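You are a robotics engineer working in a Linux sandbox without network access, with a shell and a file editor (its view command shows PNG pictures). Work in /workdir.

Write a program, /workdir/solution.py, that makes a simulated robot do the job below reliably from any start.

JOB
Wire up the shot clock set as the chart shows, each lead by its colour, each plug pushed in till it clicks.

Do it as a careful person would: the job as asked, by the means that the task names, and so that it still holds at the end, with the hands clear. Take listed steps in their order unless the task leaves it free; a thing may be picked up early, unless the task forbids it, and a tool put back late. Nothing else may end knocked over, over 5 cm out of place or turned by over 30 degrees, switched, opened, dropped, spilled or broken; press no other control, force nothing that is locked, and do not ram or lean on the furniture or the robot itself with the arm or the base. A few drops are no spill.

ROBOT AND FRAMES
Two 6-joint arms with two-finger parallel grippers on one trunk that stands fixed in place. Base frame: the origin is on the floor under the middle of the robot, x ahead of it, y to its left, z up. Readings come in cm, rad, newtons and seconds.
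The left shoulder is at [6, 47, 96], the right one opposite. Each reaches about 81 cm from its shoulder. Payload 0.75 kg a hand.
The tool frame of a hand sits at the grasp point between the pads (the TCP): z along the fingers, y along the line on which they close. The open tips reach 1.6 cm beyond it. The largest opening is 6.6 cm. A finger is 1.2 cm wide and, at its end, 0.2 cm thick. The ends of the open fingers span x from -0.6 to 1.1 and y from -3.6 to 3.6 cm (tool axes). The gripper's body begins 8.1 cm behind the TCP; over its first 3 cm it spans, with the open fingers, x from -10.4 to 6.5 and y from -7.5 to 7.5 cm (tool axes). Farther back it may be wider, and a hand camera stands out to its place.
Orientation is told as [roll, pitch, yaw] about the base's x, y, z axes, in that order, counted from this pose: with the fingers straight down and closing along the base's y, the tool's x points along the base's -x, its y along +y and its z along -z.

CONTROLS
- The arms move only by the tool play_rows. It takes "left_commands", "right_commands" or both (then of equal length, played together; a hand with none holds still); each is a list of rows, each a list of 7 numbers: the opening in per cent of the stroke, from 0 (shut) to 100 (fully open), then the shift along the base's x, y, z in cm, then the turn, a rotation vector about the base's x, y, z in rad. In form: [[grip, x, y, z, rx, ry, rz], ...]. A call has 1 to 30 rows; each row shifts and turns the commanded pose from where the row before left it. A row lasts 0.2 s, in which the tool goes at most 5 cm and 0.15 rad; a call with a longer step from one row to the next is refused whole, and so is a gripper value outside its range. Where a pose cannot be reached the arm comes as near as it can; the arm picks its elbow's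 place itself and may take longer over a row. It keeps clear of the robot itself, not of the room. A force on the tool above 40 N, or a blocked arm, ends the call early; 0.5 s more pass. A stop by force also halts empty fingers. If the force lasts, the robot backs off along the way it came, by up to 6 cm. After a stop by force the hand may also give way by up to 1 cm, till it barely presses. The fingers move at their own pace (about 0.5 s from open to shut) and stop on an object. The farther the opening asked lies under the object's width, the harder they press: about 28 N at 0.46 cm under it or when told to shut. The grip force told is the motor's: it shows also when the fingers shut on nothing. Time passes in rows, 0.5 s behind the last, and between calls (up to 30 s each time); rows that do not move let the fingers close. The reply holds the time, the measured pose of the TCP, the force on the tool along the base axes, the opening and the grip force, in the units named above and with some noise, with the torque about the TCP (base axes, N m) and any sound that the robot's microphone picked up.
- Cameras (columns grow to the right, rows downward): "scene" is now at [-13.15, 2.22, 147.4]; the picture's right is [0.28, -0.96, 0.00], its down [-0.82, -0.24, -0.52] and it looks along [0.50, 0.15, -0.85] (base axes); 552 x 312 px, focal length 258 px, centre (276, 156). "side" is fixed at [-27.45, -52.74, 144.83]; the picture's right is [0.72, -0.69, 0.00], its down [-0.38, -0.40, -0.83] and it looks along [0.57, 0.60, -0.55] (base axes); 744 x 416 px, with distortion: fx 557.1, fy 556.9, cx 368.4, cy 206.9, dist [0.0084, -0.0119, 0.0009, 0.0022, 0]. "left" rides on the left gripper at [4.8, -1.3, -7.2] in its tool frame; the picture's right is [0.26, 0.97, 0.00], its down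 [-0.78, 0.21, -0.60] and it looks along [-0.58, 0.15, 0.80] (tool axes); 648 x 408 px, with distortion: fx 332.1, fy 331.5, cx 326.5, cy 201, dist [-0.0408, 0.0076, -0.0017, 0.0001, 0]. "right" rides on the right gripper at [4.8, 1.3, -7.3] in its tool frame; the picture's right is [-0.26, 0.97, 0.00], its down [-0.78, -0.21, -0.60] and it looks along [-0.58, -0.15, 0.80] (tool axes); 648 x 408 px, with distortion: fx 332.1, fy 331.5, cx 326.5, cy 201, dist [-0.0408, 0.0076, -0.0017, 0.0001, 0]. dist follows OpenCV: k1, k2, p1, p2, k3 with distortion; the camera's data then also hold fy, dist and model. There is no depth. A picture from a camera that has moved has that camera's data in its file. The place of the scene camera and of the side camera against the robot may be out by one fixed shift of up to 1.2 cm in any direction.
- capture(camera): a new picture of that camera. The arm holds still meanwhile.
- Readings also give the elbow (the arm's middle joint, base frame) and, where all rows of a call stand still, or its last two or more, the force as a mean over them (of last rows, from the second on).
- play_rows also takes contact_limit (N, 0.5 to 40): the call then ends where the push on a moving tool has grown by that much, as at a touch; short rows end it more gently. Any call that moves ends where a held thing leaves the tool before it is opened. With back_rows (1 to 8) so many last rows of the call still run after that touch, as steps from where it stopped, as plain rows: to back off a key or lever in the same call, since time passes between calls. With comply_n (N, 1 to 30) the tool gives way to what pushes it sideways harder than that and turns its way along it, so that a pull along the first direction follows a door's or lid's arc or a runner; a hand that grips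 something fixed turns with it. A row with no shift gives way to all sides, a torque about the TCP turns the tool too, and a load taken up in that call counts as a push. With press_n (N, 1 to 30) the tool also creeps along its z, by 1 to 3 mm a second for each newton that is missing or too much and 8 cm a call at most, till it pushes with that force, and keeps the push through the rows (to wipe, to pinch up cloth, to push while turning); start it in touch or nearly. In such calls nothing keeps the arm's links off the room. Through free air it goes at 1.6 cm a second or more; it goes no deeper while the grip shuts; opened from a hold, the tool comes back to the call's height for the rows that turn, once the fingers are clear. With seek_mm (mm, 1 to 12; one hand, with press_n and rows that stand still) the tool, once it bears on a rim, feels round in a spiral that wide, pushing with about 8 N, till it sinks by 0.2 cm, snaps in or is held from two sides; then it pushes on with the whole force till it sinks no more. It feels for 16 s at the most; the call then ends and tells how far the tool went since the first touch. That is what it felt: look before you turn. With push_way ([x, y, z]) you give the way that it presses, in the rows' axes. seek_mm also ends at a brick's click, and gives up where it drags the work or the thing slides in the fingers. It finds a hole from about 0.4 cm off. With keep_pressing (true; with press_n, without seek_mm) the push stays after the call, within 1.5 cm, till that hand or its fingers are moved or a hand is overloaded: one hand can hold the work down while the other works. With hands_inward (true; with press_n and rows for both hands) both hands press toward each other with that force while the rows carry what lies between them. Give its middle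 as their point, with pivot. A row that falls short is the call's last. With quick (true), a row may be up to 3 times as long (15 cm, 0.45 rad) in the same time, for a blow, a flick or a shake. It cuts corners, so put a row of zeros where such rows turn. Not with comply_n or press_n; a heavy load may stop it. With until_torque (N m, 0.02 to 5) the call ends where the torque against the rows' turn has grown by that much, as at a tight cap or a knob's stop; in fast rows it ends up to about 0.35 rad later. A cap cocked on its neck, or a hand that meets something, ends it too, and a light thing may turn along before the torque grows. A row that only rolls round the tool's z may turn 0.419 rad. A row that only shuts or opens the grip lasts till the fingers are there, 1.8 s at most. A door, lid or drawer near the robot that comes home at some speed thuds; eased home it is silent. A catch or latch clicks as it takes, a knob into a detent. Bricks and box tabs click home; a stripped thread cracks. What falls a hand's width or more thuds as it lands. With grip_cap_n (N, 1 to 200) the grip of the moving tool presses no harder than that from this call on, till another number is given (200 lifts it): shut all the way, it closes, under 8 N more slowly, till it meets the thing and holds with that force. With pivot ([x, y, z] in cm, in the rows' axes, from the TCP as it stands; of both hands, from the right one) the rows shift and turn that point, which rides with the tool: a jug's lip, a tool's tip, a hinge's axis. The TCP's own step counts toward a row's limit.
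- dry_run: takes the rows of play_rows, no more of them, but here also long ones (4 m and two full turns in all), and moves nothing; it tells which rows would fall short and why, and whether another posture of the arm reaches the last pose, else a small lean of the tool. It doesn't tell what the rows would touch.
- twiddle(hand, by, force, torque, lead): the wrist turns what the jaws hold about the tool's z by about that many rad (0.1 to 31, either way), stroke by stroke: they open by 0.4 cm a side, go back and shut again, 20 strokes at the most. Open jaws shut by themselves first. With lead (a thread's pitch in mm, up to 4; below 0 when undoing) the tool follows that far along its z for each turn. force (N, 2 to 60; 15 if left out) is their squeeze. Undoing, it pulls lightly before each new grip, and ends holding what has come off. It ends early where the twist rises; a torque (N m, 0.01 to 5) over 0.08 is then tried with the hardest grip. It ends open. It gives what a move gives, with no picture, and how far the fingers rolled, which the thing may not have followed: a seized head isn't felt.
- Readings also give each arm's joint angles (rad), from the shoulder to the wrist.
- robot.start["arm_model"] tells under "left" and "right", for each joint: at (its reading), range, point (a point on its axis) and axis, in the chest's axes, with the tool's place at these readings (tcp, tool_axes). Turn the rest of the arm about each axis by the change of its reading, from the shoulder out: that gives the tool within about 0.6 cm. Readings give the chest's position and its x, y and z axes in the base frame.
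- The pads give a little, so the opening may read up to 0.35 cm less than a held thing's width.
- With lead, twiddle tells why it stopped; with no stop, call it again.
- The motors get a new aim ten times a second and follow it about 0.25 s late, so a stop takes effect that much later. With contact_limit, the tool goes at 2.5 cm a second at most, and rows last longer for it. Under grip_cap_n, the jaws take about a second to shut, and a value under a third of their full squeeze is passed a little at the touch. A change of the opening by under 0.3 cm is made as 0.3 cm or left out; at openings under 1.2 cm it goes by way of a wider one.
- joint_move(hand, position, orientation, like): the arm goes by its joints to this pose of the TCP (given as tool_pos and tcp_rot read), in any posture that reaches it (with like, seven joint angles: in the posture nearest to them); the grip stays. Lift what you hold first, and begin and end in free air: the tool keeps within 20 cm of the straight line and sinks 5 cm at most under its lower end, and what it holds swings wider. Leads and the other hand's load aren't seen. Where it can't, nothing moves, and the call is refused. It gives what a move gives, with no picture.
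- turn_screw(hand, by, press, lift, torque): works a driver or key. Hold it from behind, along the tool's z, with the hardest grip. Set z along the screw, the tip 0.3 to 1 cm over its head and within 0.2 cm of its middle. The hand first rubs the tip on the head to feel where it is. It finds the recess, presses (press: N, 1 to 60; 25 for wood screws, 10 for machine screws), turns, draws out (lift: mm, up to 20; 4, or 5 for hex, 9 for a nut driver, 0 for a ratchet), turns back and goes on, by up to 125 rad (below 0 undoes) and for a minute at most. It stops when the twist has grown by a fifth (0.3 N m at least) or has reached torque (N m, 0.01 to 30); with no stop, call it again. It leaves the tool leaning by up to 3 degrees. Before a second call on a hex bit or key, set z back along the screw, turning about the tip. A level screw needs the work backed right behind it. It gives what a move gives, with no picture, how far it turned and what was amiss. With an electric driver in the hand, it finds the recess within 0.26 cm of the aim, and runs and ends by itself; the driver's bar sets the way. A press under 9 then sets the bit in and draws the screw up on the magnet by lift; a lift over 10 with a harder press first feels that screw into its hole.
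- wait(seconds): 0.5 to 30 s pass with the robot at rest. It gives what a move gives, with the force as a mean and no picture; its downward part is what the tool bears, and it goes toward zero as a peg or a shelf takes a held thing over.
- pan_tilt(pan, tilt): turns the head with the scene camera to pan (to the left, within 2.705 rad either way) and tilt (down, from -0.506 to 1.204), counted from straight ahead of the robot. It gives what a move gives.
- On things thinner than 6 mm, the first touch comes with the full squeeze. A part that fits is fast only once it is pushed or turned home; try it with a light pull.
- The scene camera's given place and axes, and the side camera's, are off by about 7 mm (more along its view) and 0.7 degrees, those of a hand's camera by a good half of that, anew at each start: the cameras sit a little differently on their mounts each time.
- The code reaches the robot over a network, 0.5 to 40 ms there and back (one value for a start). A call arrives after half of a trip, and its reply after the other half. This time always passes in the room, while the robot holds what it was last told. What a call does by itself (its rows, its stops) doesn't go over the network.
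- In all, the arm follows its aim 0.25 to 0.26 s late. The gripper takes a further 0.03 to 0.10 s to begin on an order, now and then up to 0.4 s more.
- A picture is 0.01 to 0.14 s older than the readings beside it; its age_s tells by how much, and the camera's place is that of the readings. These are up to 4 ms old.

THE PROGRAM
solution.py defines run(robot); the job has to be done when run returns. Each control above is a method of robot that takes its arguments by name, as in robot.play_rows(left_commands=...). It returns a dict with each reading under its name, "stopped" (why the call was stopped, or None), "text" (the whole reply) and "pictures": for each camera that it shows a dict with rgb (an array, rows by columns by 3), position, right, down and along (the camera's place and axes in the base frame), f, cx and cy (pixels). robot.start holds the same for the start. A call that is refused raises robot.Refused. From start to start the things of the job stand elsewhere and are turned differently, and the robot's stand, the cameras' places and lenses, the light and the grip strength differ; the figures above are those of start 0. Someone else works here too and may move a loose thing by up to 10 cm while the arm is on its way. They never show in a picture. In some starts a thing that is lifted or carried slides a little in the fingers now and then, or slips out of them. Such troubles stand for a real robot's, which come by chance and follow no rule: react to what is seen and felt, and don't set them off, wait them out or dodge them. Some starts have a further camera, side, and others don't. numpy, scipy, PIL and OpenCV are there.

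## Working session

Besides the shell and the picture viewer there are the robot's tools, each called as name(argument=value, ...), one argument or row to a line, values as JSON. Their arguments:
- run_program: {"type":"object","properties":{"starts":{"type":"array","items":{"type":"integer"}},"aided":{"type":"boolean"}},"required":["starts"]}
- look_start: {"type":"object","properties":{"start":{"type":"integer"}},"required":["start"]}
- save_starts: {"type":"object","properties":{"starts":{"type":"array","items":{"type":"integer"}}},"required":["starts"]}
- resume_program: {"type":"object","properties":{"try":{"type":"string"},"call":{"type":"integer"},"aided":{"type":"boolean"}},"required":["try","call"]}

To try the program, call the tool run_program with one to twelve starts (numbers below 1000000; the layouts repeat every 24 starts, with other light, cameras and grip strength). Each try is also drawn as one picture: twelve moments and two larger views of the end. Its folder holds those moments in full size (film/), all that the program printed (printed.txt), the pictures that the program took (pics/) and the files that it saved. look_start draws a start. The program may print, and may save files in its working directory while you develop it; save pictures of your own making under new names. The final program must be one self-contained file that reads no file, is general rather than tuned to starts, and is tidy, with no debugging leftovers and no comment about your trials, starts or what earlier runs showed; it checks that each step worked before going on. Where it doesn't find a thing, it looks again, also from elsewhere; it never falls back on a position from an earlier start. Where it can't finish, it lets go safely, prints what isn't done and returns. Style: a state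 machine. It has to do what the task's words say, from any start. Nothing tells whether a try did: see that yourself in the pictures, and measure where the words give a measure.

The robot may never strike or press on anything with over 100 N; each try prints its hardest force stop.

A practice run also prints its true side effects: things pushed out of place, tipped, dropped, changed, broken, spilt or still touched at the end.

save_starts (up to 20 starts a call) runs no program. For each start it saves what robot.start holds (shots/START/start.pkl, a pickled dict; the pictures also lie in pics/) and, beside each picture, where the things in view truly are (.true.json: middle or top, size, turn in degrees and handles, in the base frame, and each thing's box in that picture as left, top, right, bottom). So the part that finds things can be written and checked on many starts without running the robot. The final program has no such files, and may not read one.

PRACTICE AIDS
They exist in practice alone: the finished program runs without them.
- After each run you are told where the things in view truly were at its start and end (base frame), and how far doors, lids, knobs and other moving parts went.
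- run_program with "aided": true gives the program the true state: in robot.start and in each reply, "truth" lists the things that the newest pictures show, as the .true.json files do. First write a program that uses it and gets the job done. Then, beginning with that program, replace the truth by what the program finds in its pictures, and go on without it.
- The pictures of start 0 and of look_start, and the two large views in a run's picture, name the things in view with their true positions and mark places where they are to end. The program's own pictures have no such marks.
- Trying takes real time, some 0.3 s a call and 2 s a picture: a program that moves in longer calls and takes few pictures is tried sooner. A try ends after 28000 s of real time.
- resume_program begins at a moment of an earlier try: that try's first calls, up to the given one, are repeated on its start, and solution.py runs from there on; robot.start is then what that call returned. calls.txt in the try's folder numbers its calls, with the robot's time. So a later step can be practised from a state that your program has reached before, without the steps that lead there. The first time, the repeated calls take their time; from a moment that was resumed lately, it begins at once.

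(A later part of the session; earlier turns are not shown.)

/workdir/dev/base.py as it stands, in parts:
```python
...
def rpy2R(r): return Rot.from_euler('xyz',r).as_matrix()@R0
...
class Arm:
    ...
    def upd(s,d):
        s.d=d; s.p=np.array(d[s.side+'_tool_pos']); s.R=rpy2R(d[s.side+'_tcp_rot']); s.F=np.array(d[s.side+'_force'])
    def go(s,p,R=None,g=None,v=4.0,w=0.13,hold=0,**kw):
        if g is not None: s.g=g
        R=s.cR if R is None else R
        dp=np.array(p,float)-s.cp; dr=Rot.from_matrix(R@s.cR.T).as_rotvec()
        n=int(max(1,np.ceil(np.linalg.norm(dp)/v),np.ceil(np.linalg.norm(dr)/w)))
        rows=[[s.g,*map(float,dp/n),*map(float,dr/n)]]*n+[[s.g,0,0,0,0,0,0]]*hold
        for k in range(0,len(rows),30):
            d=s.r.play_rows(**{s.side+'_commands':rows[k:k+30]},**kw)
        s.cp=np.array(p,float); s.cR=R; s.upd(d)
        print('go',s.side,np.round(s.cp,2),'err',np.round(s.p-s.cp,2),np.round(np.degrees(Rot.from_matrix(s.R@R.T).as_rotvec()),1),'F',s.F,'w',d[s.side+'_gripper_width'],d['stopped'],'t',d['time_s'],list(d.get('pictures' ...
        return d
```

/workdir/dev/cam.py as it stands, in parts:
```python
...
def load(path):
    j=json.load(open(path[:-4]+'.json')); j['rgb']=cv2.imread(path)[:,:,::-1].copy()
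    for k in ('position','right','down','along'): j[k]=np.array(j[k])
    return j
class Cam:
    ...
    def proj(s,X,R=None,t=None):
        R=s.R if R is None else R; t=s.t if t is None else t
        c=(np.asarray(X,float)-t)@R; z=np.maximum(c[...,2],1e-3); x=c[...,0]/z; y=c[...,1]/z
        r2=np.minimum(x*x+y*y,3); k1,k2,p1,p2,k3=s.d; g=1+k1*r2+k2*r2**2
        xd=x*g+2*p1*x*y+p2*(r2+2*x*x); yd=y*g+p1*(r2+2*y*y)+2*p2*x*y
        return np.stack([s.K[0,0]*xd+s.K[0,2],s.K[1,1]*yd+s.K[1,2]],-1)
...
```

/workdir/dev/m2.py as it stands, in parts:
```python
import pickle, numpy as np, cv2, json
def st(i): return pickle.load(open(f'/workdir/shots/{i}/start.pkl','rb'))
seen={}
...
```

View /workdir/dev/a.png

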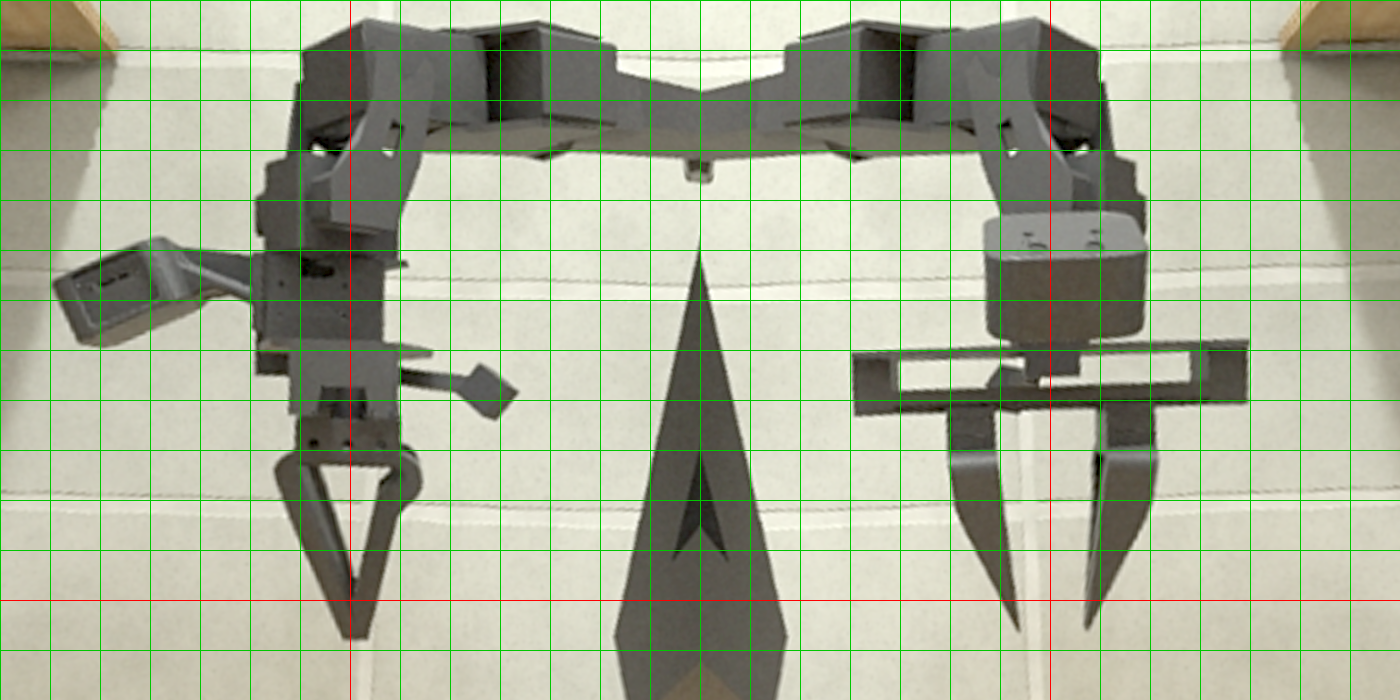

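```bash
cd /workdir; cat > dev/fing.py <<'E'
import sys; sys.path.insert(0,'/workdir/dev')
from cam import *
from base import rpy2R
from scipy.optimize import least_squares
from scipy.ndimage import map_coordinates
from scipy.sparse import lil_matrix
np.set_printoptions(precision=3,suppress=True,linewidth=170)
V=[] # (mount id, cam, width)
k=0
for side in ('left','right'):
    for i in range(40):
        s=pickle.load(open(f'shots/{i}/start.pkl','rb')); c=Cam(s['pictures'][side])
        R=rpy2R(s[side+'_tcp_rot']); p=np.array(s[side+'_tool_pos']); c.t=R.T@(c.t-p); c.R=R.T@c.R
        V.append((k,c,s[side+'_gripper_width']))
        if i in (3,29,32,37):
            for l in [l for l in pickle.load(open(f'runs/005_start{i}/log.pkl','rb'))['log'] if l['side']==side==l['cam']][:2]:
                c=Cam(l['pic']); c.t=l['R'].T@(c.t-l['p']); c.R=l['R'].T@c.R; V.append((k,c,l['w']))
        k+=1
def pts(m,w):
    xa,xb,xc,yc,xd,yd,yb,y0=m
    E=np.array([[[xc,yc,-3],[xa,y0,1.6]],[[xa,y0,1.6],[xb,y0,1.6]],[[xb,yb,1.6],[xd,yd,-2]]])
    P=[];D=[]
    for s in (-1,1):
        for (a,b),f in zip(E,(np.linspace(.05,.95,12),np.linspace(.2,.8,5),np.linspace(.05,.9,12))):
            p=a+f[:,None]*(b-a)+[0,w/2,0]; P.append(p*[1,s,1]); D.append(np.tile((b-a)*[1,s,1],(len(f),1))*np.r_[s])
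    return np.vstack(P),np.vstack(D)
def pose(c,x): return cv2.Rodrigues(x[:3])[0]@c.R,c.t+x[3:]
def edges(c,x,m,w,rng):
    P,D=pts(m,w); R,t=pose(c,x); u=c.proj(P,R,t); d=c.proj(P+.01*D,R,t)-u; n=np.c_[d[:,1],-d[:,0]]; n/=np.linalg.norm(n,axis=1)[:,None]; n=-n
    s=np.arange(-rng-3,rng+3.1,.5); g=np.log(cv2.GaussianBlur(c.rgb.max(2).astype('float32'),(0,0),.8)+25)
    g=cv2.GaussianBlur(c.rgb.mean(2).astype('float32'),(0,0),.8)
    q=u[:,None]+s[None,:,None]*n[:,None]; pr=map_coordinates(g,[q[...,1],q[...,0]],order=1,mode='nearest')
    gr=(pr[:,8:-4]-pr[:,4:-8]); gr=gr*(pr[:,:-12]<75)/(1+.02*np.abs(s[6:-6])); j=gr.argmax(1); i=np.arange(len(j)); ok=(gr[i,j]>15)&(j>0)&(j<gr.shape[1]-1)
    j=j.clip(1,gr.shape[1]-2); a,b,cc=gr[i,j-1],gr[i,j],gr[i,j+1]; off=s[6:-6][j]+.25*(a-cc)/np.minimum(a-2*b+cc,-1e-6)
    return u+off[:,None]*n,n,ok
m=np.array([-.2,.8,-2,.3,2.2,2,.1,0]); X=np.zeros((k,6))
for it,rng in enumerate((25,20,12,8,5,4)):
    O=[edges(c,X[i],m,w,rng) for i,c,w in V]
    def f(p):
        X=p[8:].reshape(-1,6); out=[]
        for (i,c,w),(u,n,ok) in zip(V,O):
            e=((c.proj(pts(p[:8],w)[0],*pose(c,X[i]))-u)*n).sum(1)*ok/(rng/8); out.append(np.sign(e)*np.sqrt(np.log1p(e*e))*1.5)
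        return np.r_[np.concatenate(out),(X/[.004,.004,.004,.22,.22,.22]).ravel(),p[7]*30]
    p0=np.r_[m,X.ravel()]; S=lil_matrix((len(f(p0)),len(p0))); S[:,:8]=1
    for a,(i,c,w) in enumerate(V): S[58*a:58*a+58,8+6*i:14+6*i]=1
    for a in range(6*k): S[58*len(V)+a,8+a]=1
    r=least_squares(f,p0,jac_sparsity=S,x_scale='jac',max_nfev=25); m=r.x[:8]; X=r.x[8:].reshape(-1,6)
    print(m,np.median(np.abs(r.fun[:58*len(V)]))/1.5*rng/8,np.mean([o[2].mean() for o in O]))
print(X[:40].mean(0),X[40:].mean(0),X.std(0))
out=[]
for (i,c,w),(u,n,ok) in list(zip(V,O))[::11]:
    im=(255*(c.rgb[:,:,::-1]/255.)**.6).astype('uint8')
    for p,o in zip(c.proj(pts(m,w)[0],*pose(c,X[i])),ok): cv2.circle(im,tuple(p.round().astype(int)),1,(0,255,0) if o else (0,0,255),-1)
    out.append(im[::-1,::-1][50:330])
cv2.imwrite('dev/a.png',np.vstack([np.hstack(out[j:j+3]) for j in (0,3,6)]))
print([ (i,X[i],X[i+40]) for i in (1,3,7,10,16)])
E
time python3 dev/fing.py
```

```text
[ -0.402   2.551  -1.527  -0.139   1.132  13.691 -19.13   -0.018] 0.0 0.054418103448275856
[ -0.582   2.658  -2.08   -0.002   4.182 -17.284 -22.884  -0.047] 0.0 0.06232040229885058
[ -0.323   1.052  -2.095  -0.      3.659 -14.765 -15.962  -0.015] 0.0 0.08045977011494253
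[ -0.173  -1.419  -2.423   0.128   3.029 -12.356  -6.557  -0.015] 0.0 0.07201867816091954
[ -0.343  -0.691  -2.314   0.134   3.012 -12.271  -9.191   0.003] 0.0 0.07399425287356322
[ -0.407  -0.815  -2.499   0.216   3.395 -13.593  -8.592   0.004] 0.0 0.09357040229885057
[ 0.     0.     0.    -0.022 -0.051  0.042] [ 0.     0.    -0.     0.021 -0.03   0.01 ] [0.002 0.001 0.003 0.189 0.22  0.148]
[(1, array([-0.004,  0.002,  0.006,  0.37 , -0.151,  0.315]), array([-0.001, -0.   ,  0.003, -0.05 , -0.193,  0.097])), (3, array([ 0.004, -0.002, -0.007, -0.57 ,  0.189,  0.5  ]), array([-0.007, -0.   ,  0.011,  0.054, -0.2  ,  0.304])), (7, array([-0.   , -0.   ,  0.   , -0.029,  0.037, -0.026]), array([ 0.001, -0.001, -0.002, -0.403,  0.067, -0.117])), (10, array([-0.   , -0.   , -0.   , -0.083,  0.143, -0.019]), array([ 0.002, -0.   , -0.001, -0.01 , -0.182, -0.018])), (16, array([-0.001, -0.002, -0.002, -0.032, -0.214,  0.065]), array([ 0.   ,  0.   ,  0.   , -0.001, -0.114,  0.097]))]
real	0m54.763s
user	0m54.127s
sys	0m0.480s
```

View /workdir/dev/a.png

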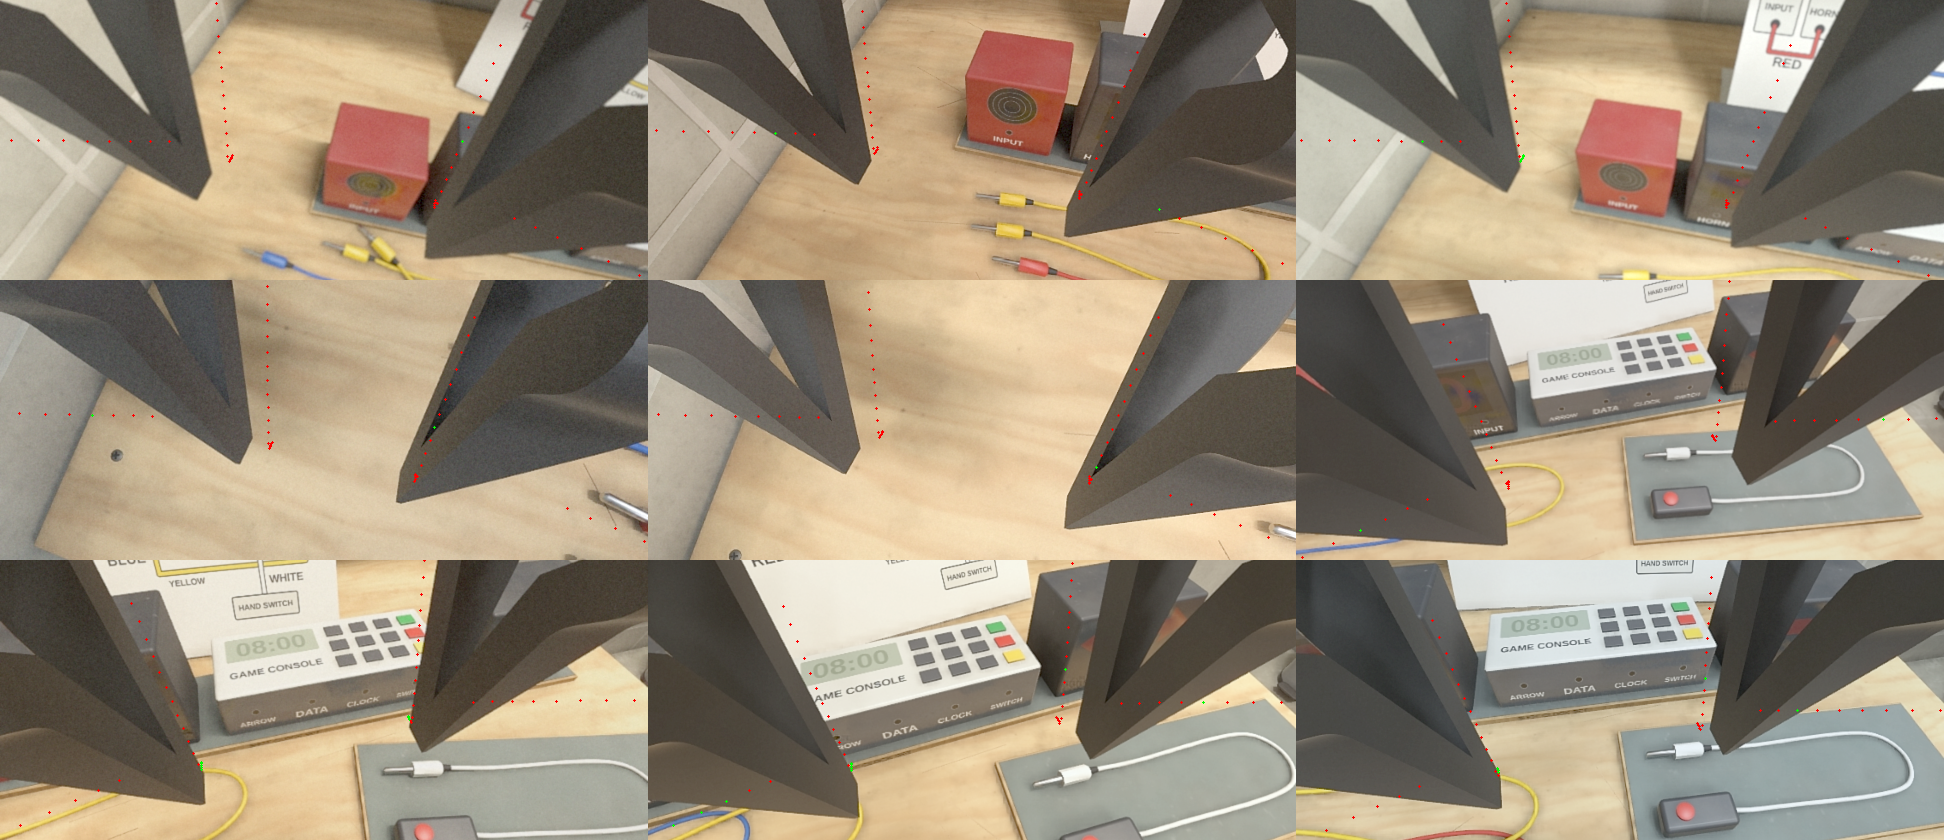

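```bash
cd /workdir; sed -i 's/; n=-n$//' dev/fing.py; time python3 dev/fing.py
```

```text
[-0.2    0.628 -1.927  0.48   1.118  6.096  2.994 -0.001] 0.3621279425450135 0.7869971264367818
[-0.202 -0.694 -1.838  0.439 -0.723 13.37   6.879 -0.001] 0.20907165008970136 0.6533764367816093
[-0.211 -1.823 -1.833  0.447  1.126  5.008 11.446  0.008] 0.0 0.4721623563218391
[-0.212 -1.821 -1.857  0.459  1.195  5.248 11.126  0.009] 0.0 0.4696479885057471
[-0.162 -1.781 -1.84   0.453  1.091  5.338 11.038 -0.016] 0.0 0.47126436781609193
[-0.155 -1.773 -1.818  0.441  1.08   5.356 10.979 -0.019] 0.0 0.47467672413793105
[-0.002 -0.001 -0.    -0.055 -0.093 -0.04 ] [-0.     0.001  0.002  0.054  0.053 -0.001] [0.005 0.007 0.007 0.335 0.255 0.252]
[(1, array([-0.007,  0.001, -0.005,  0.421, -0.215, -0.889]), array([ 0.004, -0.006, -0.001, -0.338,  0.072, -0.176])), (3, array([-0.006,  0.001, -0.011,  0.055, -0.293, -0.106]), array([ 0.002, -0.004,  0.009, -0.026,  0.324, -0.284])), (7, array([-0.006, -0.003,  0.002, -0.385,  0.044, -0.156]), array([-0.003,  0.   ,  0.001, -0.338,  0.037,  0.06 ])), (10, array([-0.01 , -0.008, -0.017,  0.044, -0.493, -0.247]), array([ 0.002,  0.   ,  0.001,  0.006, -0.678, -0.01 ])), (16, array([-0.002,  0.001,  0.001,  0.25 , -0.194, -0.032]), array([ 0.001, -0.002,  0.   ,  0.405, -0.122,  0.207]))]
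real	0m54.004s
user	0m53.562s
sys	0m0.399s
```

```bash
cd /workdir; sed -i 's/,p\[7\]\*30\]/,p[7]*100,(p[6]-.15)*200,(p[5]-1.8)*30,(p[4]-2)*10,(p[1]-.7)*20]/' dev/fing.py; time python3 dev/fing.py
```

```text
[-0.192  0.83  -1.855  0.448  1.482  1.816  0.151 -0.001] 0.38163752122625805 0.7869971264367818
[-0.188  0.817 -1.784  0.42   1.517  1.808  0.153 -0.002] 0.19457183279667883 0.9001436781609194
[-0.192  0.814 -1.792  0.429  1.518  1.789  0.155  0.001] 0.12600899541139066 0.8812859195402298
[-0.194  0.811 -1.799  0.434  1.522  1.768  0.159  0.004] 0.09418264473522238 0.8712284482758621
[-0.195  0.807 -1.8    0.436  1.528  1.742  0.166  0.005] 0.07599024739343503 0.862787356321839
[-0.195  0.805 -1.802  0.438  1.53   1.734  0.171  0.006] 0.06950635556692018 0.8575790229885057
[ 0.     0.    -0.001 -0.052 -0.085 -0.025] [-0.001 -0.001  0.002  0.057  0.037  0.011] [0.004 0.004 0.004 0.3   0.248 0.37 ]
[(1, array([-0.005,  0.008,  0.004,  0.517, -0.117, -0.201]), array([-0.002,  0.003,  0.003, -0.354,  0.047,  0.046])), (3, array([-0.002, -0.001,  0.001,  0.07 , -0.187, -0.316]), array([-0.004, -0.005,  0.   ,  0.114,  0.205,  0.341])), (7, array([-0.001,  0.003,  0.003, -0.357,  0.093,  0.082]), array([-0.005,  0.002,  0.003, -0.297,  0.033,  0.306])), (10, array([-0.004,  0.004,  0.005, -0.024, -0.307, -0.752]), array([ 0.   ,  0.004, -0.001,  0.037, -0.709,  0.21 ])), (16, array([-0.005,  0.   , -0.006,  0.258, -0.262,  0.07 ]), array([ 0.   , -0.004, -0.004,  0.367, -0.15 , -0.191]))]
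real	0m38.022s
user	0m37.796s
sys	0m0.240s
```

View /workdir/dev/a.png

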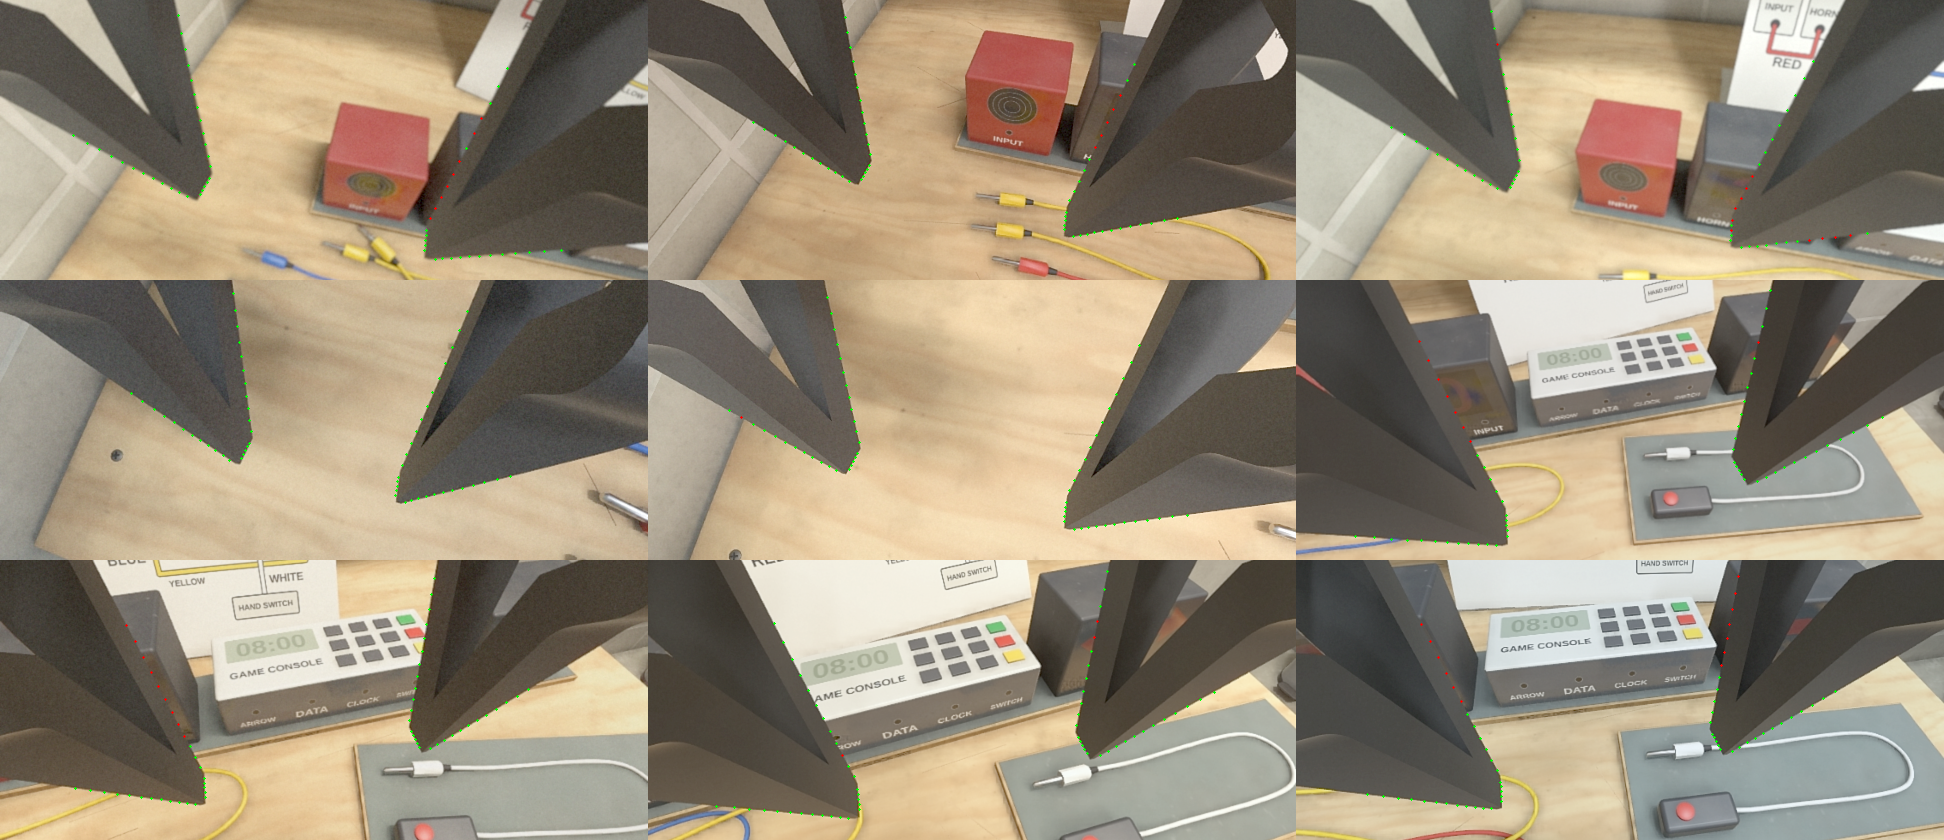

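```bash
cd /workdir; python3 - <<'E'
import cv2,numpy as np
a=cv2.imread('runs/003_start3/pics/004_left.png')[::-1,::-1][285:375,250:480]
b=cv2.imread('runs/005_start3/pics/005_left.png')[::-1,::-1][275:365,418:648]
c=cv2.imread('runs/003_start3/pics/022_left.png')[::-1,::-1][228:408,60:330]
d=cv2.imread('runs/005_start3/pics/020_right.png')[::-1,::-1][140:260,250:430]
r=lambda x,s:cv2.resize(x,None,fx=s,fy=s,interpolation=cv2.INTER_CUBIC)
L=np.vstack([r(a,4),r(b,4)]); R=np.vstack([r(c,2),r(d,3)])
cv2.imwrite('dev/a.png',np.hstack([L,R]))
E
```

```text
(no output)
```

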